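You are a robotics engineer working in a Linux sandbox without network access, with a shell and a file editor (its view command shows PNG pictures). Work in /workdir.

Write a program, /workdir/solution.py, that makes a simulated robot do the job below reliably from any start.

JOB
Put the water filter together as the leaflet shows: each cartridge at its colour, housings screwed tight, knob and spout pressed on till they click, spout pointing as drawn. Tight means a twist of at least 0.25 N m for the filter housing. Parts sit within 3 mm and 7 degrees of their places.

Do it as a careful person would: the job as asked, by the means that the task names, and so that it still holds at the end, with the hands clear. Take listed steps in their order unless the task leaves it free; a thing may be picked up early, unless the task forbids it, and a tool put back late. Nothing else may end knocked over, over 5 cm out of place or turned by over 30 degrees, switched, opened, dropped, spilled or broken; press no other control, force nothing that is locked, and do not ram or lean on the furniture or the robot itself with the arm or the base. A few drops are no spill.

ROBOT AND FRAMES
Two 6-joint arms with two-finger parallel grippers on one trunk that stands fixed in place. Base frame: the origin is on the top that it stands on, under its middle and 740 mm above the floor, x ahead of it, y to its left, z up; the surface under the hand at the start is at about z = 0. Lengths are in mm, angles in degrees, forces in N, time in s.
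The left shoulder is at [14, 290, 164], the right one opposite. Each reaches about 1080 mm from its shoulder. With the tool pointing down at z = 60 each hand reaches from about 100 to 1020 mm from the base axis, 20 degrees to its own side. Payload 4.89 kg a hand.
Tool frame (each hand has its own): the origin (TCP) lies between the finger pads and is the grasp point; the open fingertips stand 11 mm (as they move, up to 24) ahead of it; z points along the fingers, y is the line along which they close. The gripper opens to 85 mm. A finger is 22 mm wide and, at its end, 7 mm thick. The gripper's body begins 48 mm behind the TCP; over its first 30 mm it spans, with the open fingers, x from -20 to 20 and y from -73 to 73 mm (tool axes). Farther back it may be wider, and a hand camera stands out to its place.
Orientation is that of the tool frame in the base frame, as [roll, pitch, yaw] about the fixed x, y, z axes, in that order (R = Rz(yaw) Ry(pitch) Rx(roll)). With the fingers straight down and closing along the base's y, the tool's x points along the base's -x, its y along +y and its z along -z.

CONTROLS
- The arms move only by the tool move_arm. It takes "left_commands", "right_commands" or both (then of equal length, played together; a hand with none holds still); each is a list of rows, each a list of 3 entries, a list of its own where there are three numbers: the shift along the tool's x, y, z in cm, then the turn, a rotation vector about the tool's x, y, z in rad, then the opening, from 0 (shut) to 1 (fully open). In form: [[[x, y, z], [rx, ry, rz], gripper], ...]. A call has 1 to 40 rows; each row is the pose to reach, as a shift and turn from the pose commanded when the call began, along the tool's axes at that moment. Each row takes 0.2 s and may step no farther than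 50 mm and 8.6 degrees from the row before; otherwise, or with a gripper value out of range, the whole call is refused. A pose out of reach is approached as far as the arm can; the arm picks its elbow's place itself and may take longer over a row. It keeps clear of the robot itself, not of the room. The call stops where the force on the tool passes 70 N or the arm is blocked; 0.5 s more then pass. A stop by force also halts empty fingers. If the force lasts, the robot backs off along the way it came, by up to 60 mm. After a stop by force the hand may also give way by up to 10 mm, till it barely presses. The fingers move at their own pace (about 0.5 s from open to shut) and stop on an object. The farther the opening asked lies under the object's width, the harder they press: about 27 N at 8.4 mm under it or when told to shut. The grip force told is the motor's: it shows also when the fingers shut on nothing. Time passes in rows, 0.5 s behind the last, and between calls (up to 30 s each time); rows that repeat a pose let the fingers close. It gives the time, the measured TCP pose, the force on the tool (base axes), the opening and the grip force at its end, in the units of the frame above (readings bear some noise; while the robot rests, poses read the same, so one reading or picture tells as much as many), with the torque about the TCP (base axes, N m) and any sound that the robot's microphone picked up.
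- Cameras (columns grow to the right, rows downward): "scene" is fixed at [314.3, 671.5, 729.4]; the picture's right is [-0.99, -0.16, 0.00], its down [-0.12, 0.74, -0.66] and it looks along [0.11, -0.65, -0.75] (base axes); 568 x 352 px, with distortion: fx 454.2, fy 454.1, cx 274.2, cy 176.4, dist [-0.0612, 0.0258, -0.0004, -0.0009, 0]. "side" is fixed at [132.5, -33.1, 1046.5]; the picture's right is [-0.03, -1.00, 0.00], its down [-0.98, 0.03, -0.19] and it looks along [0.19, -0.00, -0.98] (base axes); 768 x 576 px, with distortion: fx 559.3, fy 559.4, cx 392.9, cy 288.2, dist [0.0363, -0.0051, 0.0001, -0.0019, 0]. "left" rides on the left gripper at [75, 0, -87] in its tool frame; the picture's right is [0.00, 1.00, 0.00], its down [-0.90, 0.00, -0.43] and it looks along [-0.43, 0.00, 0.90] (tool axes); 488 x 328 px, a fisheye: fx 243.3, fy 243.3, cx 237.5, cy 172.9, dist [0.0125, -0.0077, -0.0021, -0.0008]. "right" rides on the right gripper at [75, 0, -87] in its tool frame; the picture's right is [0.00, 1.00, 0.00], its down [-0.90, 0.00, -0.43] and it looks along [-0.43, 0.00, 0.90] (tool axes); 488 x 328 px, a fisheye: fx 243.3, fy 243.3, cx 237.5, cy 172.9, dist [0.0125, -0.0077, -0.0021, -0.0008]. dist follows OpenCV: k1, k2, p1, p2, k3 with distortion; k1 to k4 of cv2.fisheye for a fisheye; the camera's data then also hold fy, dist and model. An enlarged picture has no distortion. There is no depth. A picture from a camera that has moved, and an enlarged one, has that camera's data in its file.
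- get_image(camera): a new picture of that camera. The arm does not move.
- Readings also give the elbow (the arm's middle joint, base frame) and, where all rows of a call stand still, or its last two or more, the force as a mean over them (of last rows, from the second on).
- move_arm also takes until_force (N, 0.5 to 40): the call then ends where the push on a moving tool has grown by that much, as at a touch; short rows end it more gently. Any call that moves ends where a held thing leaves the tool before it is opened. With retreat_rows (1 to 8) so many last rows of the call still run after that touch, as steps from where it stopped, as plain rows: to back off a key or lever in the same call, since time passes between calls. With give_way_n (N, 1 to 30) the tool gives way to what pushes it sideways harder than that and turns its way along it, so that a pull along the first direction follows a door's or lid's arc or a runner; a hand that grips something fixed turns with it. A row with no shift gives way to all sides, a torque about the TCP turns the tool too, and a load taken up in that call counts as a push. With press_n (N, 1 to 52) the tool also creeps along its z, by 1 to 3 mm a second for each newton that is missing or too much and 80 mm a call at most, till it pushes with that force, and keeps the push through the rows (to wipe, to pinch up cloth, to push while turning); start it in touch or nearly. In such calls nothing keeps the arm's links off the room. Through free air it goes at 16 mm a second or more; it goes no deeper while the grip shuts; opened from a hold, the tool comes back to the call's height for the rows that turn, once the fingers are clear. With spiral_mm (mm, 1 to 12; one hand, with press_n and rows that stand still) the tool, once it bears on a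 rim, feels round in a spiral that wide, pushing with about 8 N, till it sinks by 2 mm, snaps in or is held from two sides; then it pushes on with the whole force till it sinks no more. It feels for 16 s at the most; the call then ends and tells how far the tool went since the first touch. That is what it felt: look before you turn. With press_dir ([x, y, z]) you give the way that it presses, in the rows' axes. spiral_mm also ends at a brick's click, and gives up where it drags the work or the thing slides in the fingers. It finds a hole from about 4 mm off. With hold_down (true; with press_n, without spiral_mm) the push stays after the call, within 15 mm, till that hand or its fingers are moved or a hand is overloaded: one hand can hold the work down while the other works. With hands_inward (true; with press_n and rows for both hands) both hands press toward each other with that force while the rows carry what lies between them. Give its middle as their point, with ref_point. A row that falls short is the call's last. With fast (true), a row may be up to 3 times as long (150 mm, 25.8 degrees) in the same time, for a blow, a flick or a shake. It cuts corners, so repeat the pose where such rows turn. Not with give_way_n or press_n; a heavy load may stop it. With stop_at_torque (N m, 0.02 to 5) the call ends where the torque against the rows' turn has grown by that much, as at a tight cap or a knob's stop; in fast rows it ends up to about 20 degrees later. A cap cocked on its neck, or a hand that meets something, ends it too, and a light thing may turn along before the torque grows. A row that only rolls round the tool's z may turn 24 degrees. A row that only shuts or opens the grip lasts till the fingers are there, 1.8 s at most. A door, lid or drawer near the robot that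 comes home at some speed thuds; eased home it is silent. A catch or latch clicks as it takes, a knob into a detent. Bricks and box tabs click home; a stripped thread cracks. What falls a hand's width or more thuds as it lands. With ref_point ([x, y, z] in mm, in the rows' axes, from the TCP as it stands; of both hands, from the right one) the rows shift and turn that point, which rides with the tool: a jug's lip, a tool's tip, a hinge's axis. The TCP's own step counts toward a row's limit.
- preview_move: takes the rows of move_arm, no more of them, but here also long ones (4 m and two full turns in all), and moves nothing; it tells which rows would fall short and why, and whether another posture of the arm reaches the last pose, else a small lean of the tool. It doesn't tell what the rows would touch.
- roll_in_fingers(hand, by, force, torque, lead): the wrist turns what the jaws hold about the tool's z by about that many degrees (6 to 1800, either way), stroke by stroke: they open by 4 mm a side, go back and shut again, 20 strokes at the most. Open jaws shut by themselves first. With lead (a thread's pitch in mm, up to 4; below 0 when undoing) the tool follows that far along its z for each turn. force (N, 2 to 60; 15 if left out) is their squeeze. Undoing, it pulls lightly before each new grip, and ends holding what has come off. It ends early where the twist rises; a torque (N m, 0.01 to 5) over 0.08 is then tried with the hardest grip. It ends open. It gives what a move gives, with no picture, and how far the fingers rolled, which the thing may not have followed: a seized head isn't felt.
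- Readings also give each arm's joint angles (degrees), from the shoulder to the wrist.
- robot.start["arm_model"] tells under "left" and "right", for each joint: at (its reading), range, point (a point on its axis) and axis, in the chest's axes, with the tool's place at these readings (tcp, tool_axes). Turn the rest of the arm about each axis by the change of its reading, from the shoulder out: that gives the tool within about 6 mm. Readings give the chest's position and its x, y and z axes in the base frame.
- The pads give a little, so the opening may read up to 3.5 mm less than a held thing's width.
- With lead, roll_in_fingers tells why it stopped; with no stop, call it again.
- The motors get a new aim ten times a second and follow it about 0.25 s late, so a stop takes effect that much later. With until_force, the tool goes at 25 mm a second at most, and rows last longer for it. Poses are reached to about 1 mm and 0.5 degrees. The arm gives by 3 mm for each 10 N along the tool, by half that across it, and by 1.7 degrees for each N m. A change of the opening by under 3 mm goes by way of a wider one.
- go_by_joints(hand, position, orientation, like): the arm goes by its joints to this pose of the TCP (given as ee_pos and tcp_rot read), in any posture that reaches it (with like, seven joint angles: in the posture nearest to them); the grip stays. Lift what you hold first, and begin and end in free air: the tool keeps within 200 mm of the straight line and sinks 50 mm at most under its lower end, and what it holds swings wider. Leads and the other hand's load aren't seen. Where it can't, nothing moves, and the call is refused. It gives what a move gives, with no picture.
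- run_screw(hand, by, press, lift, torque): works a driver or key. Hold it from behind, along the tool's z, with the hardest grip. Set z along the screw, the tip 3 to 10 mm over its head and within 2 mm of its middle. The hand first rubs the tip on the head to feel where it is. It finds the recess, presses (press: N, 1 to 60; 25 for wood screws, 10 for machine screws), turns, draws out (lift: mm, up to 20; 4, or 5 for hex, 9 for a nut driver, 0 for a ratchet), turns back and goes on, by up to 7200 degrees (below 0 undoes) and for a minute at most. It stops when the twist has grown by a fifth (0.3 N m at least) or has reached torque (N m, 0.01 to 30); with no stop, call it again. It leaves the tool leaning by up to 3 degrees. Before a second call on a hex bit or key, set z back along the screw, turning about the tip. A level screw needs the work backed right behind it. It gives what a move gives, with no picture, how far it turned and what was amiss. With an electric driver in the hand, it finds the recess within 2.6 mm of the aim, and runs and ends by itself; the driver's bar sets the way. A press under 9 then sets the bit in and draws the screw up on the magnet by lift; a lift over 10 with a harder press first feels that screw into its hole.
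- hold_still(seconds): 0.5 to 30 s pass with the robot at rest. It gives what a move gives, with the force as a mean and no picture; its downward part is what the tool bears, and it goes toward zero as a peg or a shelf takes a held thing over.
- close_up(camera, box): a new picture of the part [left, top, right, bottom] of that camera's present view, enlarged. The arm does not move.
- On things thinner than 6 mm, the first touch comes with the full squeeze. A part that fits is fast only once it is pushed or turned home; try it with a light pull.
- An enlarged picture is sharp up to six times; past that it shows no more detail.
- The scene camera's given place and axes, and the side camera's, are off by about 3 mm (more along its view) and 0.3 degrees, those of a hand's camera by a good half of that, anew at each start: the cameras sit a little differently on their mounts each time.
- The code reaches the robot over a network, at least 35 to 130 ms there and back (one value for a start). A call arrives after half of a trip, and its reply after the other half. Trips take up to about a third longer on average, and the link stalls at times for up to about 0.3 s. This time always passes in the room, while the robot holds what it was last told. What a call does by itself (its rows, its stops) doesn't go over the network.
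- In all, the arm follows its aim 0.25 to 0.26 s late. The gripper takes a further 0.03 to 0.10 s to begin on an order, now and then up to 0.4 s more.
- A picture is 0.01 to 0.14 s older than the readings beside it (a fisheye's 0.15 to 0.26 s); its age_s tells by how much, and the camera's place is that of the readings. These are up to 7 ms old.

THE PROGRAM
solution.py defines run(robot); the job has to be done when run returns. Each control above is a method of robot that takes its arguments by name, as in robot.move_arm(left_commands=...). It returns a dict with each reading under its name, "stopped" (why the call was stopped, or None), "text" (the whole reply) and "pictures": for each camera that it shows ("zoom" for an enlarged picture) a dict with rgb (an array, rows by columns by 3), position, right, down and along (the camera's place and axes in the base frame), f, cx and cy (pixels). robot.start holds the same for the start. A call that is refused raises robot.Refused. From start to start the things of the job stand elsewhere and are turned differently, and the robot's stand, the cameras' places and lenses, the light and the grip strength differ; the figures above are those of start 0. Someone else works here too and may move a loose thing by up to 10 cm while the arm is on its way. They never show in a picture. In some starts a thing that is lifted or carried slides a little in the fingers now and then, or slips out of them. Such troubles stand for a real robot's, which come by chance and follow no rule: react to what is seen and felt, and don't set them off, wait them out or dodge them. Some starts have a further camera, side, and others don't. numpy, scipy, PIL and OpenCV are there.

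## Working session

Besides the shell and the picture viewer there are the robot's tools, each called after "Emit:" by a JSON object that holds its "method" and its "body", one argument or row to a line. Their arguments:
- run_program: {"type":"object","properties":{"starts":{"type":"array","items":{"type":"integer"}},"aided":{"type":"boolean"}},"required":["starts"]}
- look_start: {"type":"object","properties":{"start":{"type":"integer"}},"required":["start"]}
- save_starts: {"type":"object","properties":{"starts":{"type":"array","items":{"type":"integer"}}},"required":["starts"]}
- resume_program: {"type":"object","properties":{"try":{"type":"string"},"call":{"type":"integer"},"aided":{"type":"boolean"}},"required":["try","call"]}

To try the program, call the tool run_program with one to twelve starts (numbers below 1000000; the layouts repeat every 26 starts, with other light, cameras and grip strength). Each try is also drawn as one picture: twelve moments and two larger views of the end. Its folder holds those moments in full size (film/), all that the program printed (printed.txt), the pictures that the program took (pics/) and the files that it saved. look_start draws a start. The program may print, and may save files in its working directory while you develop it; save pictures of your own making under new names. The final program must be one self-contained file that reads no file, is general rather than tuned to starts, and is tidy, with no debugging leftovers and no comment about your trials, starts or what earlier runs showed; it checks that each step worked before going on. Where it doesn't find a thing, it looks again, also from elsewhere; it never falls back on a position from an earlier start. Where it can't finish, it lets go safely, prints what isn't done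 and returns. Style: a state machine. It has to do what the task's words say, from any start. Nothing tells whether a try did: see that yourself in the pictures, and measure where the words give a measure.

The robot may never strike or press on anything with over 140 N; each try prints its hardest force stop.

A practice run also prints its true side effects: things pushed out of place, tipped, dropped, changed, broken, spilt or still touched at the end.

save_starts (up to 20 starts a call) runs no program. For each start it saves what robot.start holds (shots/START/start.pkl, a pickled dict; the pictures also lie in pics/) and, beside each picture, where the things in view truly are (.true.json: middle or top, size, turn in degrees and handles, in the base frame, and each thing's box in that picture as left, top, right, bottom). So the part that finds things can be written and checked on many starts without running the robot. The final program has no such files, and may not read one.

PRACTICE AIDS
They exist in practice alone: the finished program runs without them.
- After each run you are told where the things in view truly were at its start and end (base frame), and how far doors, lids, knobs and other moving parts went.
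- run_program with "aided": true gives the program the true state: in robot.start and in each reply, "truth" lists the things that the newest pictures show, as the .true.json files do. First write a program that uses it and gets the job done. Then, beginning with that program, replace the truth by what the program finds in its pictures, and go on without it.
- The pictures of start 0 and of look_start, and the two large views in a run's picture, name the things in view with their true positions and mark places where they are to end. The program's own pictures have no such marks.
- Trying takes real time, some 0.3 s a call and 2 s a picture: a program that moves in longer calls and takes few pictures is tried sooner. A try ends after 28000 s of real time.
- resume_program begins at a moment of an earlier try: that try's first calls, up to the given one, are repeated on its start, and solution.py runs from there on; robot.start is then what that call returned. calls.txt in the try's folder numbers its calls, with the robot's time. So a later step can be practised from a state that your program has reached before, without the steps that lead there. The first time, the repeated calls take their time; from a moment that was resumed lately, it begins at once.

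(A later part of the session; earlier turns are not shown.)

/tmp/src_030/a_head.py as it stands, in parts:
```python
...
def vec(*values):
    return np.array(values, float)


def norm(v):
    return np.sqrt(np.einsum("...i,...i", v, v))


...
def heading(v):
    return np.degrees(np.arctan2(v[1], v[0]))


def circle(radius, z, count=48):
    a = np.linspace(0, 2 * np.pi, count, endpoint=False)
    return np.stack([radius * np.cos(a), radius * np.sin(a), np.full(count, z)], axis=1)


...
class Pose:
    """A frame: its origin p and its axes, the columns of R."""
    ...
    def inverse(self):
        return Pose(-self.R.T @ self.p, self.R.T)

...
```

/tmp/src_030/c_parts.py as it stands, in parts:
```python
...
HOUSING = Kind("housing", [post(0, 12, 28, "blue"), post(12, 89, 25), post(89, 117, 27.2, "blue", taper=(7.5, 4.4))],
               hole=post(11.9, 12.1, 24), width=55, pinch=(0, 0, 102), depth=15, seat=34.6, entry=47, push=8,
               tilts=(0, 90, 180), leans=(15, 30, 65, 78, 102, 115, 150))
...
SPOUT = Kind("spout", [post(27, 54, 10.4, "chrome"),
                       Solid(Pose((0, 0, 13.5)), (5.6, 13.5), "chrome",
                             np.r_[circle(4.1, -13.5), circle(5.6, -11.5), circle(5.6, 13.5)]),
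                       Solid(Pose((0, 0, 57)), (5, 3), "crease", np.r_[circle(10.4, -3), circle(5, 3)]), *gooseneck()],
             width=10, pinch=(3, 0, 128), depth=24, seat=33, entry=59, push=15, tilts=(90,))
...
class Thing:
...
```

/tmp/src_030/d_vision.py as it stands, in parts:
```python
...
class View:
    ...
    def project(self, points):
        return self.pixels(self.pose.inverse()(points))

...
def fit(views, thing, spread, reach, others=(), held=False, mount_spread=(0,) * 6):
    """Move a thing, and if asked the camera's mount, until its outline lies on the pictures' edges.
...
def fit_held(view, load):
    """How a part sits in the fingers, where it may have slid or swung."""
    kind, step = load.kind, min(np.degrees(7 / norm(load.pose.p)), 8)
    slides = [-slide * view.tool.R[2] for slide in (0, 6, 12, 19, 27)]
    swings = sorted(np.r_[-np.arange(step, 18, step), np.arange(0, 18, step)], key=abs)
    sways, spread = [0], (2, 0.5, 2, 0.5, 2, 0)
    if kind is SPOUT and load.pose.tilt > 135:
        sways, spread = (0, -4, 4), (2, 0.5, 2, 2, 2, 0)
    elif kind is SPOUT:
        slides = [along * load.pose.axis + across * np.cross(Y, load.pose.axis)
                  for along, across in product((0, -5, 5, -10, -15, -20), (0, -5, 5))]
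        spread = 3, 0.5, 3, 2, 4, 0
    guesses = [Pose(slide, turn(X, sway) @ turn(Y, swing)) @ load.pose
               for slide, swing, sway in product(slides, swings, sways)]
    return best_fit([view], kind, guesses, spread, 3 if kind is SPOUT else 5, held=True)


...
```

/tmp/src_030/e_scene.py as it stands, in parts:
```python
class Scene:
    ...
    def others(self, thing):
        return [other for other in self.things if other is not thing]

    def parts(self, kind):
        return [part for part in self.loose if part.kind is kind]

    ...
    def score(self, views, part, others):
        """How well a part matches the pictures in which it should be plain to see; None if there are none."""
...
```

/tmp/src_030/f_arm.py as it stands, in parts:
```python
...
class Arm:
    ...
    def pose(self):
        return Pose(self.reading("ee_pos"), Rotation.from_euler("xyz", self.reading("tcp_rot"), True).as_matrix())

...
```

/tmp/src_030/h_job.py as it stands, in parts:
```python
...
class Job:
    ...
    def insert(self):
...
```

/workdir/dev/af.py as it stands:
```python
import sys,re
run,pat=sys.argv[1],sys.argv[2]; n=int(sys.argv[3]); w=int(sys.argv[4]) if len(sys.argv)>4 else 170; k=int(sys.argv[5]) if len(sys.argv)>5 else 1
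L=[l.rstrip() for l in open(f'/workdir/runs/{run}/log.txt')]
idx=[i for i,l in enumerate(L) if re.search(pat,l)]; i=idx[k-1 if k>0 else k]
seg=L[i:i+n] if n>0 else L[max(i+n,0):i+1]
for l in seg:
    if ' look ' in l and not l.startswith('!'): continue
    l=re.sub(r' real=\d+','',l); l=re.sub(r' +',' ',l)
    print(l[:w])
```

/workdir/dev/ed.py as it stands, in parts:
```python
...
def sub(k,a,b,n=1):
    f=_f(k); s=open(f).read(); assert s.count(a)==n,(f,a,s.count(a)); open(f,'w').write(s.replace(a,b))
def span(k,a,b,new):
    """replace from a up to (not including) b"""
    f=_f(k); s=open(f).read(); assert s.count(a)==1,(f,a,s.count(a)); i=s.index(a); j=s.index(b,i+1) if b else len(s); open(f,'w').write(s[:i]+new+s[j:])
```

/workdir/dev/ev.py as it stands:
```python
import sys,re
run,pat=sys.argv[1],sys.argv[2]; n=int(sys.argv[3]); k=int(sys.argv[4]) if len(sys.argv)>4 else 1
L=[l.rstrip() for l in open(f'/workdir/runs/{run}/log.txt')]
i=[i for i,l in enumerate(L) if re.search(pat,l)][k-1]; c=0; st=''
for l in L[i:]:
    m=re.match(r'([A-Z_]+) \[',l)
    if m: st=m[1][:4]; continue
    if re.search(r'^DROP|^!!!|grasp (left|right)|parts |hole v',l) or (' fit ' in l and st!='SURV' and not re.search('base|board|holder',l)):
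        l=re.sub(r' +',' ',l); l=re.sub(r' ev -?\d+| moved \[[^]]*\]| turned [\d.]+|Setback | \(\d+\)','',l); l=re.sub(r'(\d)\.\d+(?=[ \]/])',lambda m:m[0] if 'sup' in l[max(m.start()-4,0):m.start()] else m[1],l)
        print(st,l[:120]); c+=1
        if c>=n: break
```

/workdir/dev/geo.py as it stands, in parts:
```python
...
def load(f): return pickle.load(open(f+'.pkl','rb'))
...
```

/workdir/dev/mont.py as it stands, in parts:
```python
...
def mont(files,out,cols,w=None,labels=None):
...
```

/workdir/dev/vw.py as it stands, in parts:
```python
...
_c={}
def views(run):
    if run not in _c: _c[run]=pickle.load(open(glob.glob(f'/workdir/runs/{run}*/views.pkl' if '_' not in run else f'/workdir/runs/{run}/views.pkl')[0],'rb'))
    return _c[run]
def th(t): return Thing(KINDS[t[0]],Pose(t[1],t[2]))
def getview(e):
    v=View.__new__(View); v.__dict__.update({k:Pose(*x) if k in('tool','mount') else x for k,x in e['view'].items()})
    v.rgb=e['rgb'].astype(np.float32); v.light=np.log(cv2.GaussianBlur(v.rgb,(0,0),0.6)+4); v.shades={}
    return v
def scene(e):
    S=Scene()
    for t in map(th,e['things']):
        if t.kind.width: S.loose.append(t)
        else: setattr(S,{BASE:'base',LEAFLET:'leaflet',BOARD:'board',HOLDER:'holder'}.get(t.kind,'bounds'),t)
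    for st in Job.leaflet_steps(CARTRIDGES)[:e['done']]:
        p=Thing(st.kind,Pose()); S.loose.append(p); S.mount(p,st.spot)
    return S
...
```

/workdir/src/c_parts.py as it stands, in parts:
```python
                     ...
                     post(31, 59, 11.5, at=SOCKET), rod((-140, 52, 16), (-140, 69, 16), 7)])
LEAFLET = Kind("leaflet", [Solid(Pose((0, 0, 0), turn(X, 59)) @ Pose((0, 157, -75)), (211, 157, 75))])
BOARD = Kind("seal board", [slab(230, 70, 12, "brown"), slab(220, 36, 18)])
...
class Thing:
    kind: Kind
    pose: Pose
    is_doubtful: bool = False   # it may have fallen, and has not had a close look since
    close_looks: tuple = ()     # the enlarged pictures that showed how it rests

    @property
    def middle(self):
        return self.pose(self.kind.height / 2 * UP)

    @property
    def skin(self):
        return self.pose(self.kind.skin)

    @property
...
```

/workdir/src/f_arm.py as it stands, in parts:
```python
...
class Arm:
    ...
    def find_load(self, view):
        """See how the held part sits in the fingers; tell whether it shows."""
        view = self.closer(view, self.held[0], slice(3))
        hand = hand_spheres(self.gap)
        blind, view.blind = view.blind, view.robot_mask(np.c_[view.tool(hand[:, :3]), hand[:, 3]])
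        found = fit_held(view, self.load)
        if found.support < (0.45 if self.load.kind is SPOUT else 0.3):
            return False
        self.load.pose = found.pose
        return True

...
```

```bash
cd /workdir; python3 dev/ev.py 030_start83 'DROP housing' 42 3 | grep -v " fit "; grep -c ^SHOVE runs/030_start83/log.txt; grep -E "^(SHOVE|CHOOSE|SET_DOWN)" runs/030_start83/log.txt | sed -n 30,52p | cut -c1-50 | tr '\n' ';'; cat > /tmp/t4.py <<'E'
import sys; sys.path.insert(0,'/workdir/dev')
from vw import *
V=views('030_start80')
for i in (53,65):
    e=V[i]; v=getview(V[i-1]); S=scene(e)
    for f in e['fits']:
        part=Thing(HOUSING,Pose(f[1],f[2])); me=min(S.parts(HOUSING),key=lambda p:norm(p.middle-part.middle))
        print(i,f[3],part.pose.p,part.pose.tilt,S.score([v],part,S.others(me)))
E
python3 /tmp/t4.py
```

```text
 DROP housing at [ 296 -316 51] row 0 of 9
 !!! carry dropped on purpose
INSP  parts [ 347. -397. 28.] tilt 90 axis -85
CHOO  grasp right ON_SIDE slant 0 cost 25 [ 342 -353 33. ]
INSP  parts [ 347. -398. 28.] tilt 90 axis -85
CHOO  grasp right ON_SIDE slant 0 cost 28 [ 343 -354 33. ]
INSP  parts [ 347. -398. 28.] tilt 90 axis -85
CHOO  grasp right ON_SIDE slant 0 cost 27 [ 343. -354 33. ]
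INSP  parts [ 347. -398. 28.] tilt 90 axis -86
CHOO  grasp right ON_SIDE slant 0 cost 26 [ 343 -354 33. ]
INSP  parts [ 347. -398. 28.] tilt 90 axis -85
CHOO  grasp right ON_SIDE slant 0 cost 26 [ 342 -354 33. ]
INSP  parts [ 347. -398. 28.] tilt 90 axis -85
CHOO  grasp right ON_SIDE slant 0 cost 28 [ 343 -354 33. ]
INSP  parts [ 347. -399. 28.] tilt 90 axis -85
CHOO  grasp right ON_SIDE slant 0 cost 27 [ 342 -355 33. ]
INSP  parts [ 347. -398. 28.] tilt 90 axis -85
CHOO  grasp right ON_SIDE slant 0 cost 26 [ 343. -355 33. ]
INSP  parts [ 347. -397. 27.] tilt 89 axis -85
CHOO  grasp right ON_SIDE slant 2 cost 28 [ 342 -353 30]
INSP  parts [ 347. -398. 30.] tilt 93 axis -85
CHOO  grasp right ON_SIDE slant 3 cost 25 [ 343 -355. 37]
INSP  parts [ 347. -397. 27.] tilt 89 axis -86
CHOO  grasp right ON_SIDE slant 1 cost 26 [ 343 -353 31]
INSP  parts [ 347. -397. 27.] tilt 89 axis -85
CHOO  grasp right ON_SIDE slant 1 cost 31 [ 343 -354. 30]
INSP  parts [ 298. -242. 28.] tilt 90 axis -150
CHOO  grasp left UPRIGHT slant 30 cost 125 [ 257 -264 32]
0
CHOOSE [7 housing sb1] t=750 real=1357 #400;SET_DOWN [7 housing sb1] t=775 real=1392 #410;CHOOSE [7 housing sb1.5] t=784 real=1403 #414;CHOOSE [7 housing sb1.5] t=798 real=1464 #423;CHOOSE [7 housing sb1.5] t=926 real=1624 #447;CHOOSE [8 housing sb0] t=926 real=1624 #447;CHOOSE [8 housing sb1] t=1013 real=1768 #496;CHOOSE [8 housing sb1] t=1039 real=1821 #507;CHOOSE [8 housing sb1.25] t=1057 real=1841 #510;CHOOSE [8 housing sb1.25] t=1068 real=1877 #519;CHOOSE [8 housing sb1.5] t=1090 real=1899 #523;CHOOSE [8 housing sb1.5] t=1102 real=1948 #532;CHOOSE [8 housing sb1.75] t=1125 real=1975 #536;CHOOSE [8 housing sb1.75] t=1135 real=2007 #544;CHOOSE [8 housing sb2.0] t=1155 real=2027 #547;CHOOSE [8 housing sb2.0] t=1164 real=2061 #555;CHOOSE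 [8 housing sb2.25] t=1183 real=2078 #558;CHOOSE [8 housing sb2.25] t=1195 real=2125 #567;CHOOSE [8 housing sb2.5] t=1218 real=2148 #571;CHOOSE [8 housing sb2.5] t=1228 real=2178 #580;CHOOSE [8 housing sb2.75] t=1250 real=2198 #584;CHOOSE [8 housing sb2.75] t=1260 real=2231 #592;CHOOSE [8 housing sb3.0] t=1281 real=2248 #595;53 0.5198707091330157 [ 225.22 -147.74    9.43] 0.1932038121210691 0.3561610234893845
53 0.53001611641232 [ 223.58 -148.42    8.43] 0.9154765028657899 0.3505834065039255
65 0.49224658600388405 [ 224.05 -148.82    9.53] 0.053452819476673116 0.3427075104518226
65 0.5222624842062052 [ 223.67 -149.7     8.57] 0.6178535978412864 0.33945263489666117
```

```bash
cd /workdir; cat > /tmp/t5.py <<'E'
import sys; sys.path.insert(0,'/workdir/dev')
from vw import *
for run in ('030_start83','030_start84','030_start90'):
    last={}
    for i,e in enumerate(views(run)):
        for t in e['truth']:
            if 'cartridge' in t['name'] and e['done']>=5 or 'cartridge' in t['name'] and i>25:
                k=t['name']; c=(np.array(t['centre']),t['tilt'])
                if k not in last or norm(last[k][0]-c[0])>3: print(run,i,e['state'],k,c[0],c[1]); last[k]=c
E
python3 /tmp/t5.py | grep -v " 0$" | tail -22; python3 dev/ev.py 030_start89 'DROP seal' 24 2;  cat runs/030_start89/printed.txt | head -12
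```

```text
030_start83 26 align sediment cartridge [356. 198. 125.] 1
030_start83 35 survey carbon cartridge [424.  66.  44.] 111
030_start83 66 inspect carbon cartridge [356. 431.  21.] 90
030_start83 71 inspect carbon cartridge [359. 510.  18.] 90
030_start84 36 survey sediment cartridge [297. 188.  95.] 20
030_start84 36 survey carbon cartridge [308. 105.  95.] 16
030_start84 60 align sediment cartridge [197. 189.  18.] 90
030_start90 30 survey sediment cartridge [356. 270.  18.] 90
030_start90 54 survey carbon cartridge [304. 333.  18.] 90
030_start90 69 inspect carbon cartridge [429. 351.  18.] 90
030_start90 85 survey mineral cartridge [327. 104.  18.] 90
030_start90 99 survey mineral cartridge [325. 169.  17.] 90
030_start90 113 survey mineral cartridge [311. 233.  17.] 90
030_start90 137 survey carbon cartridge [398.  71.  95.] 13
 DROP seal at [404 110 78] row 10 of 10
 !!! carry dropped on purpose
CHOO  grasp right SEAT slant 0 cost 31 [404 114 58]
AIM  fit v37 seal sup 0.29 at [403. 113 42] err [-1. 4. 0] tilt 0/23
GRAS !!! grasp the fingers did not close on the seal
CHOO  grasp right SEAT slant 0 cost 30 [404 112 63]
AIM  fit v47 seal sup 0.44 at [402 107 47] err [-1 -1 5] tilt 0/23
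ALIG  fit v48 seal HELD sup 0.93 at [408 114 73] err [-0 0 0] tilt 20/22
ALIG !!! align the seal slipped out of the fingers
INSP  parts [260. 112. 18.] tilt 26 axis -4; [403. 111. 33.] tilt 0 axis 0
CHOO  grasp right SEAT slant 25 cost 112 [266 116 33]
AIM  fit v52 seal sup 0.97 at [260 112 15] err [ 1 0 -0. ] tilt 26/28
ALIG  fit v53 seal HELD sup 0.81 at [406 114 77] err [ 0 -0 0] tilt 0/1
INSE !!! insert the seal does not find its seat
ALIG  fit v54 seal HELD sup 0.75 at [404 113 79] err [ 0 -0 1] tilt 1/2
INSE !!! insert the seal does not find its seat
ALIG  fit v59 seal HELD sup 0.74 at [403 113 80] err [ 0 -0 1] tilt 0/1
INSE !!! insert the seal does not find its seat
INSP  fit v63 seal sup 0.89 at [385. 400 0] err [-0. -0 0] tilt 1/0
INSP  parts [403. 111. 33.] tilt 0 axis 0; [385. 400. 3.] tilt 1 axis -98
CHOO  grasp left UPRIGHT slant 1 cost 76 [384 399 20]
AIM  fit v64 seal sup 0.97 at [385 400 0] err [ 0 -0 0] tilt 1/0
INSP  fit v68 seal sup 0.93 at [384 439 1. ] err [ 0 -0 1] tilt 2/0
INSP  parts [403. 111. 33.] tilt 0 axis 0; [384. 440. 3.] tilt 0 axis 176
plan SCHKP
DROP seal [272. 109.  77.]
carry: dropped on purpose
DROP seal [405. 110.  78.]
carry: dropped on purpose
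grasp: the fingers did not close on the seal
align: the seal slipped out of the fingers
insert: the seal does not find its seat
insert: the seal does not find its seat
insert: the seal does not find its seat
Not done: the seal at (-35, 0) on the base.
Not done: the seal at (50, 0) on the base.
```

```bash
cd /workdir; python3 dev/vw.py 3 520 030_start89:37 030_start89:47 030_start89:53 030_start89:54 030_start84:39 030_start84:48; cat > /tmp/t5.py <<'E'
import sys; sys.path.insert(0,'/workdir/dev')
from vw import *
V=views('030_start89')
for i in (37,47,48,49,50,51,52,53,54,59): print(i,V[i]['state'],[(t['centre'],t['tilt']) for t in V[i]['truth'] if t['name'].endswith('seal')], [t[1].round() for t in V[i]['things'] if t[0]=='seal'])
E
python3 /tmp/t5.py
```

```text
37 aim [([404.0, 109.0, 44.0], 23), ([260.0, 112.0, 18.0], 28), ([405.0, 201.0, 33.0], 0)] [array([259., 113.,  16.]), array([405., 115.,  43.])]
47 aim [([404.0, 109.0, 44.0], 23), ([260.0, 112.0, 18.0], 28), ([405.0, 200.0, 33.0], 0)] [array([259., 113.,  16.]), array([404., 113.,  47.])]
48 align [([408.0, 114.0, 75.0], 22), ([260.0, 112.0, 18.0], 28), ([405.0, 200.0, 33.0], 0)] [array([259., 113.,  16.])]
49 survey [([400.0, 107.0, 44.0], 24), ([260.0, 112.0, 18.0], 28), ([405.0, 200.0, 33.0], 0)] [array([259., 113.,  16.])]
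50 survey [([400.0, 107.0, 44.0], 24), ([260.0, 112.0, 18.0], 28), ([405.0, 200.0, 33.0], 0)] [array([259., 113.,  16.])]
51 survey [([400.0, 107.0, 44.0], 24), ([260.0, 112.0, 18.0], 28), ([405.0, 200.0, 33.0], 0)] [array([259., 113.,  16.])]
52 aim [([400.0, 107.0, 44.0], 24), ([260.0, 112.0, 18.0], 28), ([405.0, 200.0, 33.0], 0)] [array([259., 113.,  16.]), array([403., 111.,  31.])]
53 align [([400.0, 107.0, 44.0], 24), ([406.0, 115.0, 79.0], 1), ([405.0, 200.0, 33.0], 0)] [array([403., 111.,  31.])]
54 align [([399.0, 105.0, 44.0], 24), ([404.0, 114.0, 81.0], 2), ([405.0, 200.0, 33.0], 0)] [array([403., 111.,  31.])]
59 align [([398.0, 105.0, 44.0], 24), ([403.0, 114.0, 82.0], 1), ([405.0, 200.0, 33.0], 0)] [array([403., 111.,  31.])]
```

View /tmp/m.png

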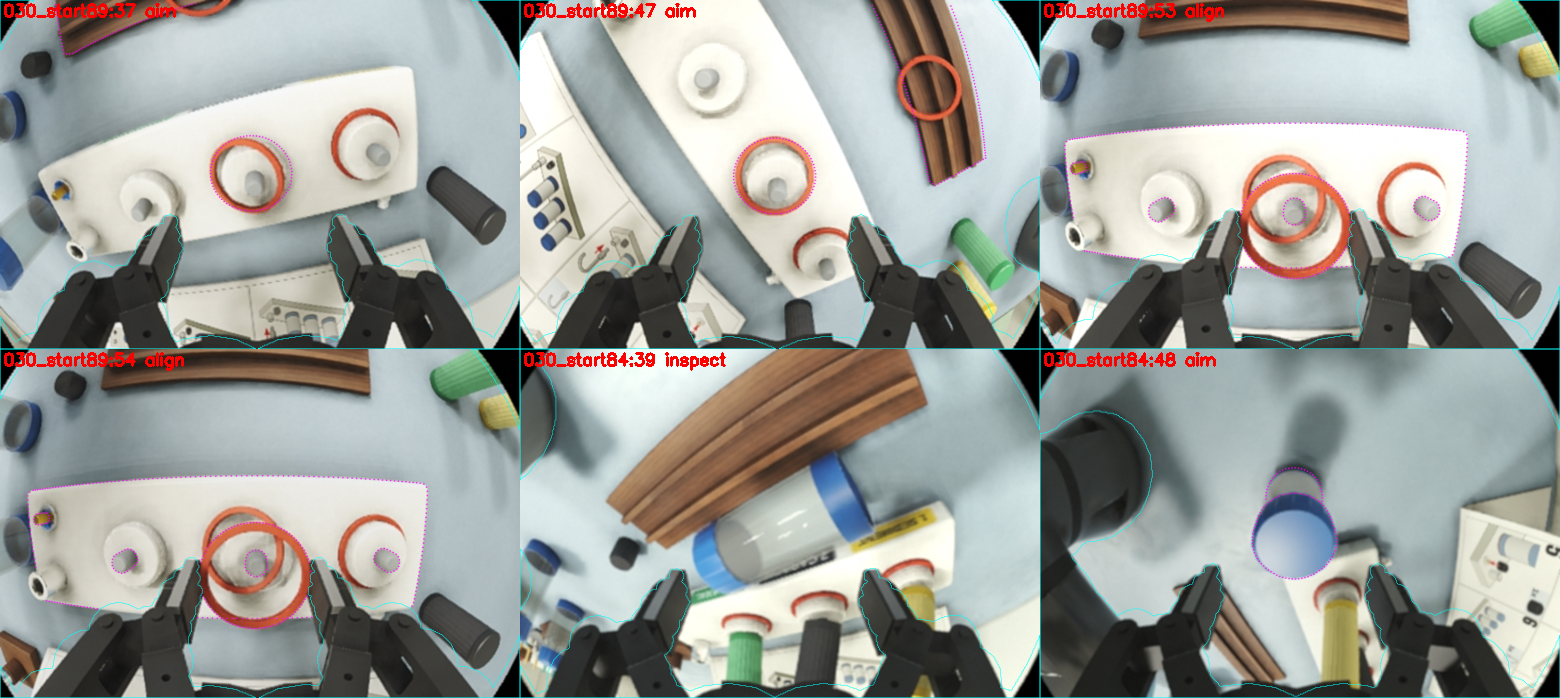

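```bash
cd /workdir; cat > /tmp/t6.py <<'E'
import sys; sys.path.insert(0,'/workdir/dev')
from vw import *
import vw
np.set_printoptions(precision=1,suppress=True)
for run in ['030_start%d'%i for i in (80,82,84,86,88,90)]:
    V=views(run)
    for i in (8,len(V)-1):
        L=[th(t) for t in V[i]['things'] if t[0]=='leaflet'][0]
        tr=[t for e in V[:3] for t in e['truth'] if 'leaflet' in t['name']][0]
        print(run,i,L.pose.inverse()(tr['centre']),round(heading(L.pose.R[:,0]),1),{k:v for k,v in tr.items() if k in('size','yaw','turn','tilt')})
    if run!='030_start90': vw._c.clear()
V=views('030_start90'); ims=[]
for i in (147,149):
    v=getview(V[i]); L=[th(t) for t in V[i]['things'] if t[0]=='leaflet'][0]
    im=v.rgb.astype(np.uint8).copy()
    for z,c in ((0,(255,0,0)),(25,(0,200,0))):
        for p in v.project(L.pose(np.linspace((-211,z/np.tan(np.radians(59)),z),(211,z/np.tan(np.radians(59)),z),80))): cv2.circle(im,tuple(p.round().astype(int)),1,c,-1)
    ims.append(im)
mont(ims,'/tmp/m.png',2,700,['a','b'])
E
python3 /tmp/t6.py
```

```text
030_start80 8 [  4.  95. 133.] -90.0 {'size': [420.0, 193.0, 265.0], 'yaw': -90.0, 'tilt': 0}
030_start80 73 [ -0.9  94.5 133. ] -90.3 {'size': [420.0, 193.0, 265.0], 'yaw': -90.0, 'tilt': 0}
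030_start82 8 [ 18.3  95.6 133. ] -90.1 {'size': [420.0, 193.0, 265.0], 'yaw': -90.0, 'tilt': 0}
030_start82 222 [ 38.7  95.4 133. ] -89.2 {'size': [420.0, 193.0, 265.0], 'yaw': -90.0, 'tilt': 0}
030_start84 8 [ -3.2  95.7 133. ] -92.8 {'size': [420.0, 193.0, 265.0], 'yaw': -93.0, 'tilt': 0}
030_start84 150 [ -5.6  95.8 133. ] -93.4 {'size': [420.0, 193.0, 265.0], 'yaw': -93.0, 'tilt': 0}Traceback (most recent call last):
  File "/tmp/t6.py", line 9, in <module>
    tr=[t for e in V[:3] for t in e['truth'] if 'leaflet' in t['name']][0]
       ~~~~~~~~~~~~~~~~~~~~~~~~~~~~~~~~~~~~~~~~~~~~~~~~~~~~~~~~~~~~~~~~^^^
IndexError: list index out of range
```

View /tmp/m.png

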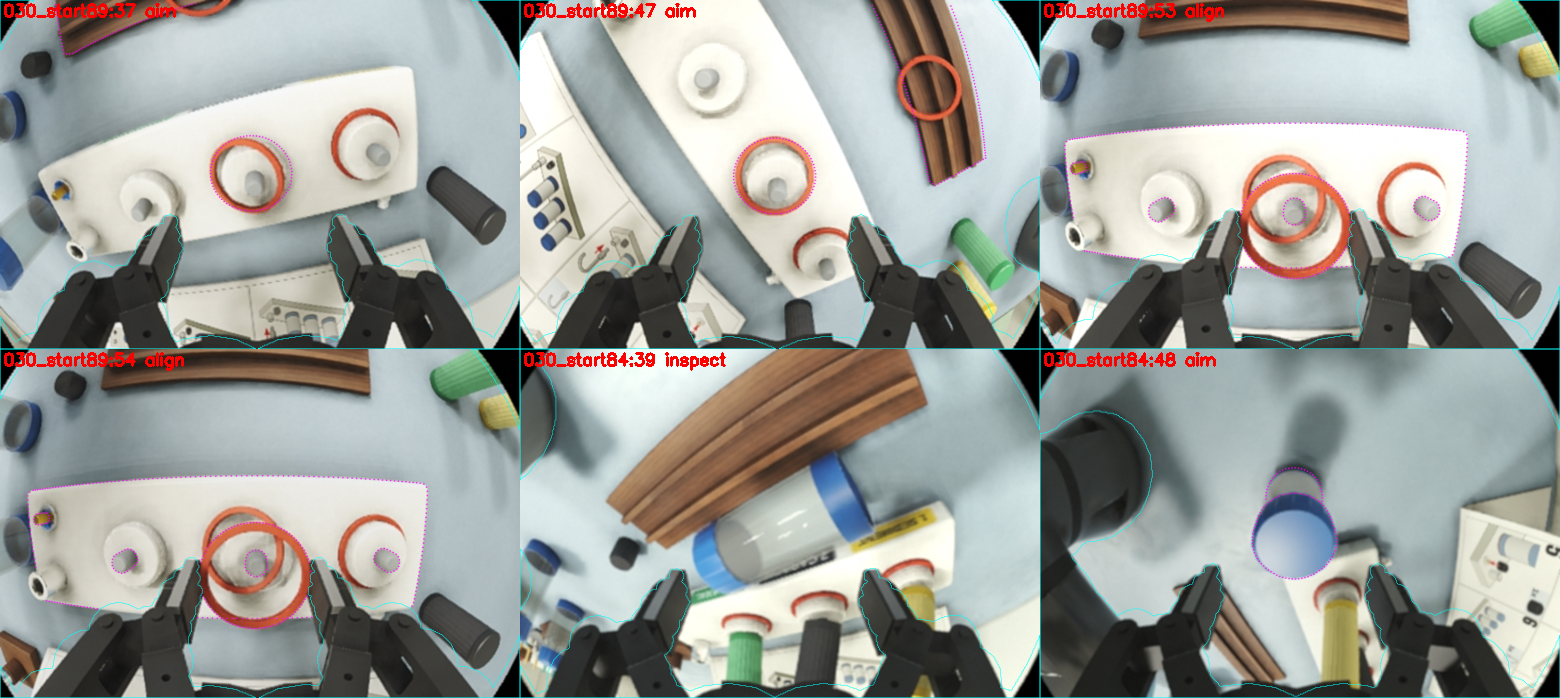

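```bash
cd /workdir; sed -i 's/for i in (80,82,84,86,88,90)/for i in (90,)/; s/for e in V\[:3\]/for e in V/' /tmp/t6.py; python3 /tmp/t6.py
```

```text
030_start90 8 [  6.   94.3 133. ] -101.7 {'size': [420.0, 193.0, 265.0], 'yaw': -101.0, 'tilt': 0}
030_start90 216 [  4.1  91.2 133. ] -102.1 {'size': [420.0, 193.0, 265.0], 'yaw': -101.0, 'tilt': 0}
```

View /tmp/m.png

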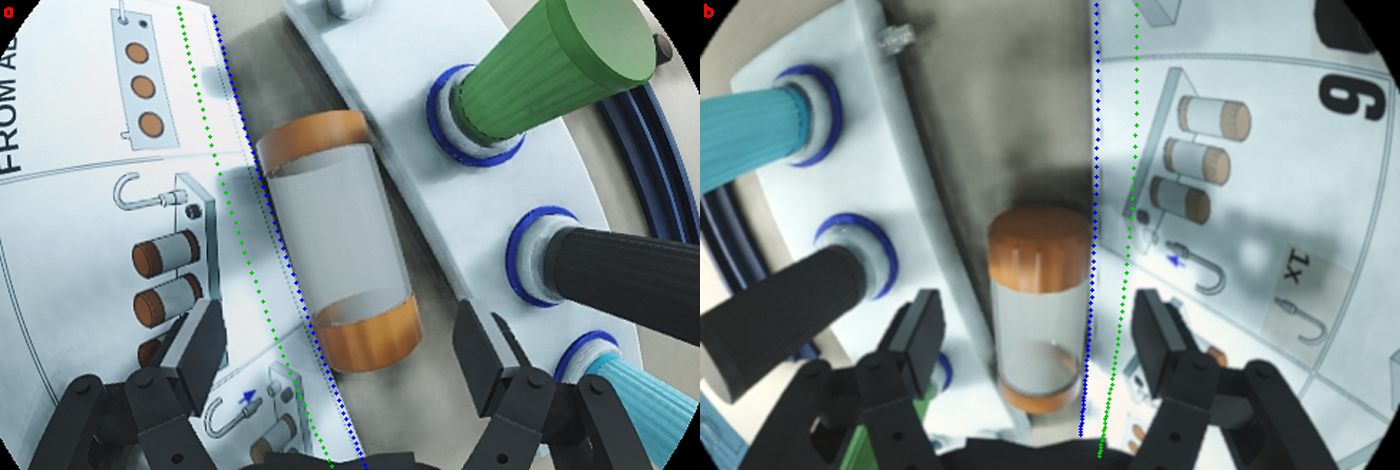

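```bash
cd /workdir; python3 dev/ev.py 030_start91 'DROP spout' 12; grep -n "look" runs/030_start91/log.txt | awk -F'look ' '{print $2}' | tail -1; python3 dev/af.py 030_start91 'no hand can reach the spout' -12 200
```

```text
 DROP spout at [352 -55 76] row 4 of 4
 !!! carry dropped on purpose
TRAC  fit v167 spout sup 0.12 at [598 -79 41. ] err [289 38. 98] tilt 1/105 yaw -145
TRAC  fit v168 spout sup 0.60 at [348 -68 22] err [ 1 2 -14. ] tilt 93/105 yaw 154
INSP  fit v172 spout sup 0.62 at [347 -72 43. ] err [-0 0 -0] tilt 105/105 yaw 156
INSP  parts [ 314. -143. 22.] tilt 105 axis -115
SHOV !!! shove no hand can reach the spout
INSP  fit v178 spout sup 0.60 at [347 -72 41] err [-0 1 -0] tilt 104/105 yaw 155
INSP !!! inspect the spout is not where it seemed to be
TRAC  fit v182 spout sup 0.31 at [597 -76 44] err [312 83 101] tilt 2/105 yaw 89
TRAC  fit v183 spout sup 0.33 at [535 -74 44] err [220 -19 -1] tilt 97/105 yaw 176
TRAC  fit v185 spout sup 0.15 at [ 485 -184 19] err [185 -81. 74] tilt 2/105 yaw -114
258
CHOOSE [10 spout sb1] t=1412 #732
INSPECT [10 spout sb1] t=1412 #732
 #734 r10 [296.2, -152.1, 80.3] [179.9, 19.9, -149.8] F [-0.5, -0.2, 0.1] Mz 0.0 gap 85.4
 #738 r24 [312.6, -160.3, 151.5] [-179.9, -19.9, 89.7] F [0.1, 0.3, -0.4] Mz 0.03 gap 85.4
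 fit v172 spout sup 0.62 ev 0 at [347.3 -72.8 43. ] moved [ 38.7 -25.8 32.6] turned 24.5 err [-0.1 0.8 -0.4] tilt 105.4/105 yaw 156 (5)
 parts [ 314. -143. 22.] tilt 105 axis -115
CHOOSE [10 spout sb1] t=1430 #740
SHOVE [10 spout sb1] t=1430 #740
!!! shove Setback no hand can reach the spout
```

```bash
cd /workdir; python3 dev/vw.py 3 520 030_start91:170 030_start91:172 030_start91:178 030_start91:182 030_start91:183 030_start91:173; python3 dev/af.py 030_start91 'no hand can reach the spout' 22 170; grep -E "^     fit v1(7[3-9]|8[0-3]) (base|holder)" runs/030_start91/log.txt | cut -c1-150
```

```text
!!! shove Setback no hand can reach the spout
RECOVER [10 spout sb2] t=1430 #740
 #742 r6 [314.6, -158.2, 210.7] [-180.0, -19.8, 89.8] F [-0.3, 0.0, 0.0] Mz 0.01 gap 85.4
SURVEY [10 spout sb2] t=1454 #742
 #744 r20 [111.5, -179.9, 621.8] [179.8, 0.0, -135.1] F [0.1, 0.1, 0.5] Mz 0.01 gap 85.4
 #746 l11 [384.4, 239.7, 429.0] [179.9, -15.1, 180.0] F [-0.2, 0.2, -0.9] Mz 0.03 gap 85.1
 #749 l11 [108.5, 179.7, 622.7] [-180.0, 0.2, 135.0] F [0.7, 0.0, 0.4] Mz 0.0 gap 85.1
 #751 r10 [387.1, -141.2, 431.0] [-179.8, -15.2, 179.9] F [-0.4, -0.4, 0.7] Mz -0.04 gap 85.4
 scene base [575. 59. 0.]; leaflet [297. 117. 0.]; seal boar [212. 134. 0.]; spout hol [ 484. -182. 0.]; spout LYING [347. -73. 43.]
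CHOOSE [10 spout sb2] t=1467 #752
INSPECT [10 spout sb2] t=1467 #752
 #754 r15 [315.2, -164.9, 85.0] [-179.9, 20.1, -89.8] F [0.1, -0.1, -0.3] Mz 0.01 gap 85.4
 #758 r23 [314.4, -165.8, 83.9] [174.4, -19.5, 106.8] F [-0.4, -1.3, -1.0] Mz 0.02 gap 85.4
 #759 r4 [314.6, -166.8, 83.7] [-179.8, -20.1, 89.8] F [-0.4, 0.9, 0.0] Mz -0.02 gap 85.4
 fit v178 spout sup 0.60 ev 0 at [347.8 -72.9 41.9] moved [-22.9 16.1 31.5] turned 18.9 err [-0.2 1.1 -0.6] tilt 104.0/105 yaw 155 (5)
!!! inspect Setback the spout is not where it seemed to be
     fit v181 base sup 0.22 ev 19 at [580.  125.7   0. ] moved [-2.  -0.3  0. ] turned 0.2 err [227.5  46.8   0. ] tilt 0.0/0  (2)
```

View /tmp/m.png

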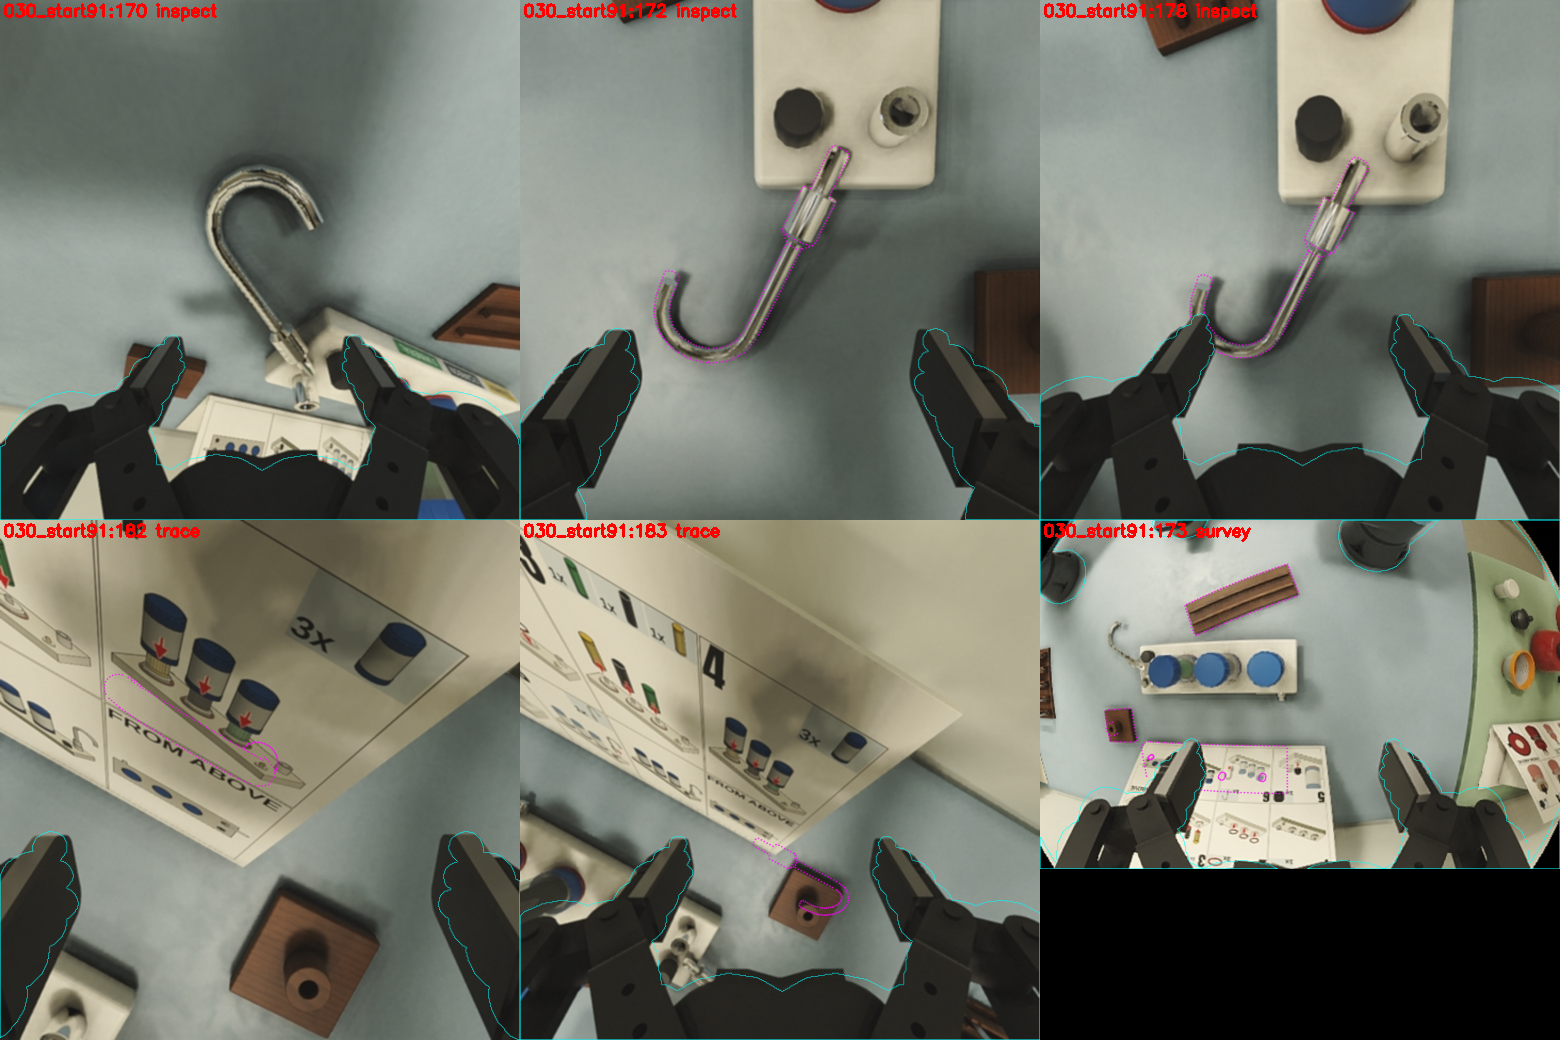

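```bash
cd /workdir; ls dev; cat > /tmp/t7.py <<'E'
import sys; sys.path.insert(0,'/workdir/dev')
from vw import *
np.set_printoptions(precision=1,suppress=True)
V=views('030_start91')
for i in (173,174):
    S=scene(V[173]); v=getview(V[i])
    f=fit([v],S.base,vec(1,1,0,0,0,100/339)*3,6,S.loose); print(i,f.support,f.evidence,f.pose.p,S.base.pose.p)
    print([(round(f[3],2),f[1].round()) for f in V[i]['fits'] if f[0]=='base'])
# all surveys after calibration: support of base at known pose
import vw
for d in sorted(glob.glob('/workdir/runs/0[23]*/views.pkl'))[-24:]:
    run=d.split('/')[-2]; V=views(run); out=[]
    for i,e in enumerate(V):
        if e['state']=='survey' and i>15 and V[i-1]['state']!='survey' and i+1<len(V) and V[i+1]['state']=='survey':
            s=[[f[3] for f in x['fits'] if f[0]=='base'] for x in V[i:i+2]]
            if s[0] and s[1]: out.append('%d:%.2f/%.2f'%(e['done'],s[0][0],s[1][0]))
    print(run,' '.join(out[:12])); vw._c.clear()
E
python3 /tmp/t7.py
```

```text
af.py
ba.py
bk.py
bk2.py
build.sh
cal1.py
debug.py
ds.py
e1.py
e2.py
ed.py
eg.py
ev.py
exp_survey.py
geo.py
h1.py
h2.py
holes_021.pkl
kin0.py
lay.py
lay2.py
lays.py
leaf.py
lg.py
lib0.py
lib1.py
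mont.py
names.py
plan2.py
plan_test.py
shape.py
sol_017_debug.py
sp.py
sp2.py
sp3.py
sp4.py
sp5.py
sp6.py
sp7.py
sp8.py
sp9.py
t.py
t1.py
t10.py
t11.py
t12.py
t13.py
t14.py
t15.py
t16.py
t17.py
t2.py
t3.py
t4.py
t5.py
t6.py
t7.py
t8.py
t9.py
vw.py
x_cfg.py
x_drop.py
x_sp.py
x_spout.py
173 0.11453157313827496 23.379797 [574.2  59.2   0. ] [574.7  59.4   0. ]
[(np.float64(0.11), array([574.,  59.,   0.]))]
174 0.6120535396147464 32.045914 [573.5  60.6  -0. ] [574.7  59.4   0. ]
[(np.float64(0.61), array([574.,  61.,   0.]))]
029_start13 
029_start15 
029_start19 
029_start20 
029_start24 1:0.86/0.62 2:0.85/0.61 2:0.87/0.61 6:0.88/0.47
029_start41 9:0.82/0.82
029_start53 
029_start58 
029_start73 
029_start76 3:0.76/0.55
029_start79 6:0.84/0.73
029_start9 
030_start80 6:0.91/0.83 6:0.96/0.38 6:0.89/0.34
030_start81 9:0.86/0.80 10:0.90/0.82
030_start82 3:0.88/0.55 4:0.86/0.48 4:0.86/0.48 5:0.89/0.42 5:0.88/0.43 6:0.86/0.54 6:0.93/0.77 7:0.84/0.69 8:0.89/0.54 9:0.74/0.76 10:0.95/0.91
030_start83 6:0.87/0.75 6:0.87/0.86 6:0.87/0.83 7:0.89/0.75 8:0.89/0.75 9:0.87/0.83 10:0.96/0.95 10:0.96/0.79 10:0.96/0.80
030_start84 6:0.72/0.81 7:0.79/0.73 8:0.75/0.85 9:0.83/0.79 10:0.80/0.95
030_start85 0:0.87/0.62 1:0.84/0.62 2:0.85/0.67 3:0.83/0.53 4:0.86/0.52 5:0.86/0.54 5:0.84/0.52 6:0.67/0.58 6:0.75/0.61 7:0.86/0.43 8:0.84/0.35 8:0.86/0.45
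030_start86 3:0.78/0.78 4:0.85/0.65 4:0.84/0.77 5:0.86/0.81 5:0.85/0.76 6:0.88/0.82 6:0.89/0.81 7:0.90/0.82 8:0.94/0.85 9:0.92/0.80 10:0.95/0.94 10:0.95/0.94
030_start87 9:0.89/0.77 10:0.96/0.95 10:0.96/0.94 10:0.94/0.95 10:0.96/0.95 10:0.96/0.95 10:0.96/0.94 10:0.96/0.90 10:0.96/0.91
030_start88 9:0.77/0.77 10:0.93/0.95
030_start89 0:0.87/0.76 1:0.83/0.75 1:0.87/0.71 1:0.81/0.70 1:0.81/0.68
030_start90 3:0.86/0.81 4:0.84/0.81 5:0.87/0.74 5:0.88/0.76 5:0.88/0.76 6:0.85/0.71 6:0.86/0.73 6:0.79/0.71 6:0.79/0.76 6:0.85/0.72 6:0.85/0.72 6:0.84/0.81
030_start91 3:0.89/0.82 4:0.89/0.79 5:0.90/0.85 6:0.89/0.77 7:0.89/0.78 8:0.88/0.75 9:0.88/0.77 10:0.90/0.79 10:0.11/0.61 10:0.11/0.61 10:0.09/0.61 10:0.10/0.61
```

```bash
cd /workdir; cat > /tmp/t8.py <<'E'
import sys; sys.path.insert(0,'/workdir/dev')
from vw import *
V=views('030_start91')
for i in range(163,168): print(i,V[i]['state'],[(round(f[3],2),f[1].round()) for f in V[i]['fits'] if f[0]=='base'])
import vw
# every time that the base or a support moved by over 8 mm, against the truth
for d in sorted(glob.glob('/workdir/runs/0*/views.pkl'))[-58:]:
    run=d.split('/')[-2]; V=views(run)
    for a,b in zip(V[4:],V[5:]):
        for name in ('base','leaflet','seal board','spout holder'):
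            p,q=([t[1] for t in e['things'] if t[0]==name] for e in (a,b))
            if p and q and norm(p[0]-q[0])>(12 if name!='leaflet' else 60): print(run,a['state'],a['view']['index'],name,p[0].round(),q[0].round(),[t['centre'] for t in a['truth'] if t['name'].endswith(name)])
    vw._c.clear()
E
python3 /tmp/t8.py | head -40; python3 dev/vw.py 2 600 030_start91:165 030_start91:166
```

```text
163 aim []
164 survey [(np.float64(0.9), array([353.,  79.,   0.]))]
165 survey [(np.float64(0.79), array([351.,  80.,   0.]))]
166 trace [(np.float64(0.48), array([352.,  80.,   0.])), (np.float64(0.62), array([575.,  59.,   0.]))]
167 trace []
026_start4 aim 52 spout holder [582. -82.   0.] [557. -37.   0.] [[563.0, -41.0, 23.0]]
027_start62 survey 93 spout holder [ 517. -321.   -0.] [ 524. -310.    0.] []
027_start63 survey 80 base [403.  79.   0.] [372. 139.   0.] []
027_start67 survey 89 base [304. 129.   0.] [254. 175.   0.] []
027_start67 survey 89 seal board [151.  77.   0.] [139.  83.   0.] []
027_start70 survey 112 base [354.  78.   0.] [308. 123.   0.] []
027_start70 survey 112 seal board [227.  85.   0.] [208.  91.   0.] []
027_start73 survey 63 spout holder [ 466. -188.    0.] [ 429. -181.    0.] [[429.0, -180.0, 23.0]]
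027_start75 trace 50 base [353.  77.   0.] [573.  59.  -0.] [[362.0, 78.0, 32.0]]
027_start75 survey 58 leaflet [522.  92.   0.] [299.  92.   0.] []
027_start75 survey 64 base [573.  59.   0.] [354.  77.   0.] []
027_start75 survey 64 leaflet [299.  92.   0.] [519. 134.   0.] []
029_start24 survey 40 leaflet [513. 288.   0.] [513. 219.   0.] []
029_start76 survey 29 leaflet [516. 229.   0.] [516. 300.   0.] []
030_start82 survey 27 leaflet [567. 248.   0.] [565. 332.   0.] []
030_start82 survey 78 leaflet [569. 295.   0.] [569. 232.   0.] [[663.0, 230.0, 133.0]]
030_start82 survey 88 leaflet [569. 232.   0.] [566. 292.   0.] []
030_start82 survey 91 leaflet [566. 292.   0.] [569. 232.   0.] [[663.0, 230.0, 133.0]]
030_start82 survey 122 leaflet [566. 283.   0.] [570. 163.   0.] []
030_start82 survey 124 leaflet [570. 163.   0.] [572. 232.   0.] [[663.0, 230.0, 133.0]]
030_start82 survey 183 leaflet [568. 226.   0.] [568. 293.   0.] []
030_start82 survey 186 leaflet [568. 293.   0.] [568. 230.   0.] [[663.0, 230.0, 133.0]]
030_start83 survey 36 leaflet [504. 229.   0.] [508. 314.   0.] []
030_start90 survey 100 leaflet [538.  30.   0.] [520. -39.   0.] [[631.0, 13.0, 133.0]]
030_start90 survey 103 leaflet [520. -39.   0.] [538.  27.   0.] [[631.0, 13.0, 133.0]]
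030_start90 survey 114 leaflet [543.  38.   0.] [523. -43.   0.] [[631.0, 13.0, 133.0]]
030_start90 survey 117 leaflet [523. -43.   0.] [538.  30.   0.] [[631.0, 13.0, 133.0]]
030_start91 trace 166 base [354.  79.   0.] [575.  59.   0.] [[361.0, 79.0, 32.0]]
030_start91 survey 174 leaflet [525.  97.   0.] [297. 117.   0.] []
030_start91 survey 196 leaflet [297. 120.   0.] [297.  59.   0.] []
030_start91 trace 239 base [580.  59.   0.] [351.  79.   0.] [[361.0, 79.0, 32.0]]
030_start91 survey 254 leaflet [296. 116.   0.] [538.  95.   0.] []
```

View /tmp/m.png

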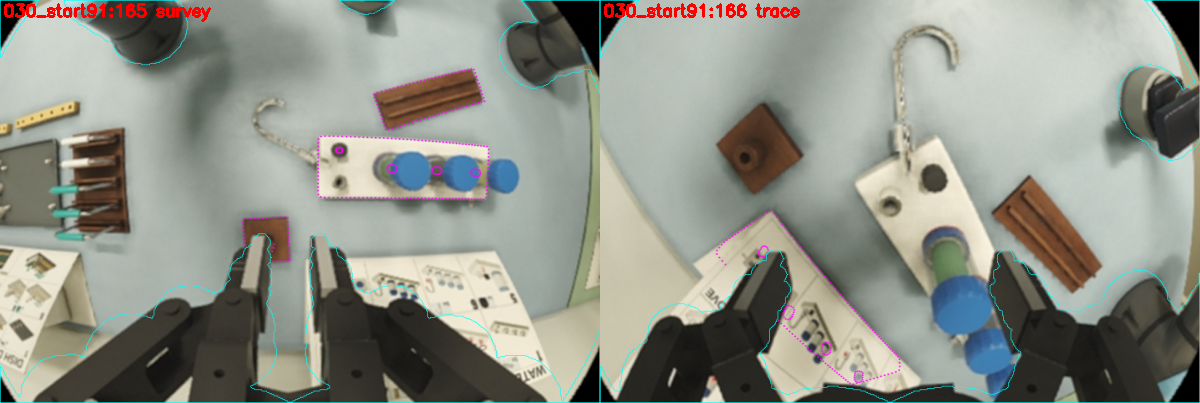

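```bash
cd /workdir; cat dev/ed.py; cat > /tmp/e1.py <<'E'
import sys; sys.path.insert(0,'/workdir/dev')
from ed import *
# parts
sub('c','Pose((0, 157, -75)), (211, 157, 75))','Pose((0, 157, -75)), (211, 157, 79))')
sub('c','''    close_looks: tuple = ()     # the enlarged pictures that showed how it rests
''','''    close_looks: tuple = ()     # the enlarged pictures that showed how it rests
    bumps: int = 0              # how often the fingers met something on their way to it
''')
# vision: tube hold
span('d','    sways, spread = [0], (2, 0.5, 2, 0.5, 2, 0)','        spread = 3, 0.5, 3, 2, 4, 0\n','''    sways, spread = [0], (2, 0.5, 2, 0.5, 2, 0)
    if kind is SPOUT and load.pose.tilt > 135:
        sways, spread = (0, -4, 4), (2, 0.5, 2, 2, 2, 0)
    elif kind is SPOUT:     # held by its tube, it shows too little of itself for a wide search
        slides = [along * load.pose.axis + across * np.cross(Y, load.pose.axis)
                  for along, across in product((0, -5, 5, -10, -15, -20), (0, -5, 5))]
        swings, spread = [0], (3, 0.5, 3, 2, 3, 0)
''')
sub('f','(0.45 if self.load.kind is SPOUT else 0.3)','(0.45 if self.load.kind is SPOUT and self.load.pose.tilt > 135 else 0.3)')
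E
python3 /tmp/e1.py; sed -n '/^def fit_held/,/^def has_hole/p' src/d_vision.py
```

```text
import glob
def _f(k): return glob.glob(f'/workdir/src/{k}_*.py')[0] if len(k)==1 else k
def sub(k,a,b,n=1):
    f=_f(k); s=open(f).read(); assert s.count(a)==n,(f,a,s.count(a)); open(f,'w').write(s.replace(a,b))
def span(k,a,b,new):
    """replace from a up to (not including) b"""
    f=_f(k); s=open(f).read(); assert s.count(a)==1,(f,a,s.count(a)); i=s.index(a); j=s.index(b,i+1) if b else len(s); open(f,'w').write(s[:i]+new+s[j:])
def fit_held(view, load):
    """How a part sits in the fingers, where it may have slid or swung."""
    kind, step = load.kind, min(np.degrees(7 / norm(load.pose.p)), 8)
    slides = [-slide * view.tool.R[2] for slide in (0, 6, 12, 19, 27)]
    swings = sorted(np.r_[-np.arange(step, 18, step), np.arange(0, 18, step)], key=abs)
    sways, spread = [0], (2, 0.5, 2, 0.5, 2, 0)
    if kind is SPOUT and load.pose.tilt > 135:
        sways, spread = (0, -4, 4), (2, 0.5, 2, 2, 2, 0)
    elif kind is SPOUT:     # held by its tube, it shows too little of itself for a wide search
        slides = [along * load.pose.axis + across * np.cross(Y, load.pose.axis)
                  for along, across in product((0, -5, 5, -10, -15, -20), (0, -5, 5))]
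        swings, spread = [0], (3, 0.5, 3, 2, 3, 0)
        spread = 3, 0.5, 3, 2, 4, 0
    guesses = [Pose(slide, turn(X, sway) @ turn(Y, swing)) @ load.pose
               for slide, swing, sway in product(slides, swings, sways)]
    return best_fit([view], kind, guesses, spread, 3 if kind is SPOUT else 5, held=True)


def has_hole(view, end, radius):
```

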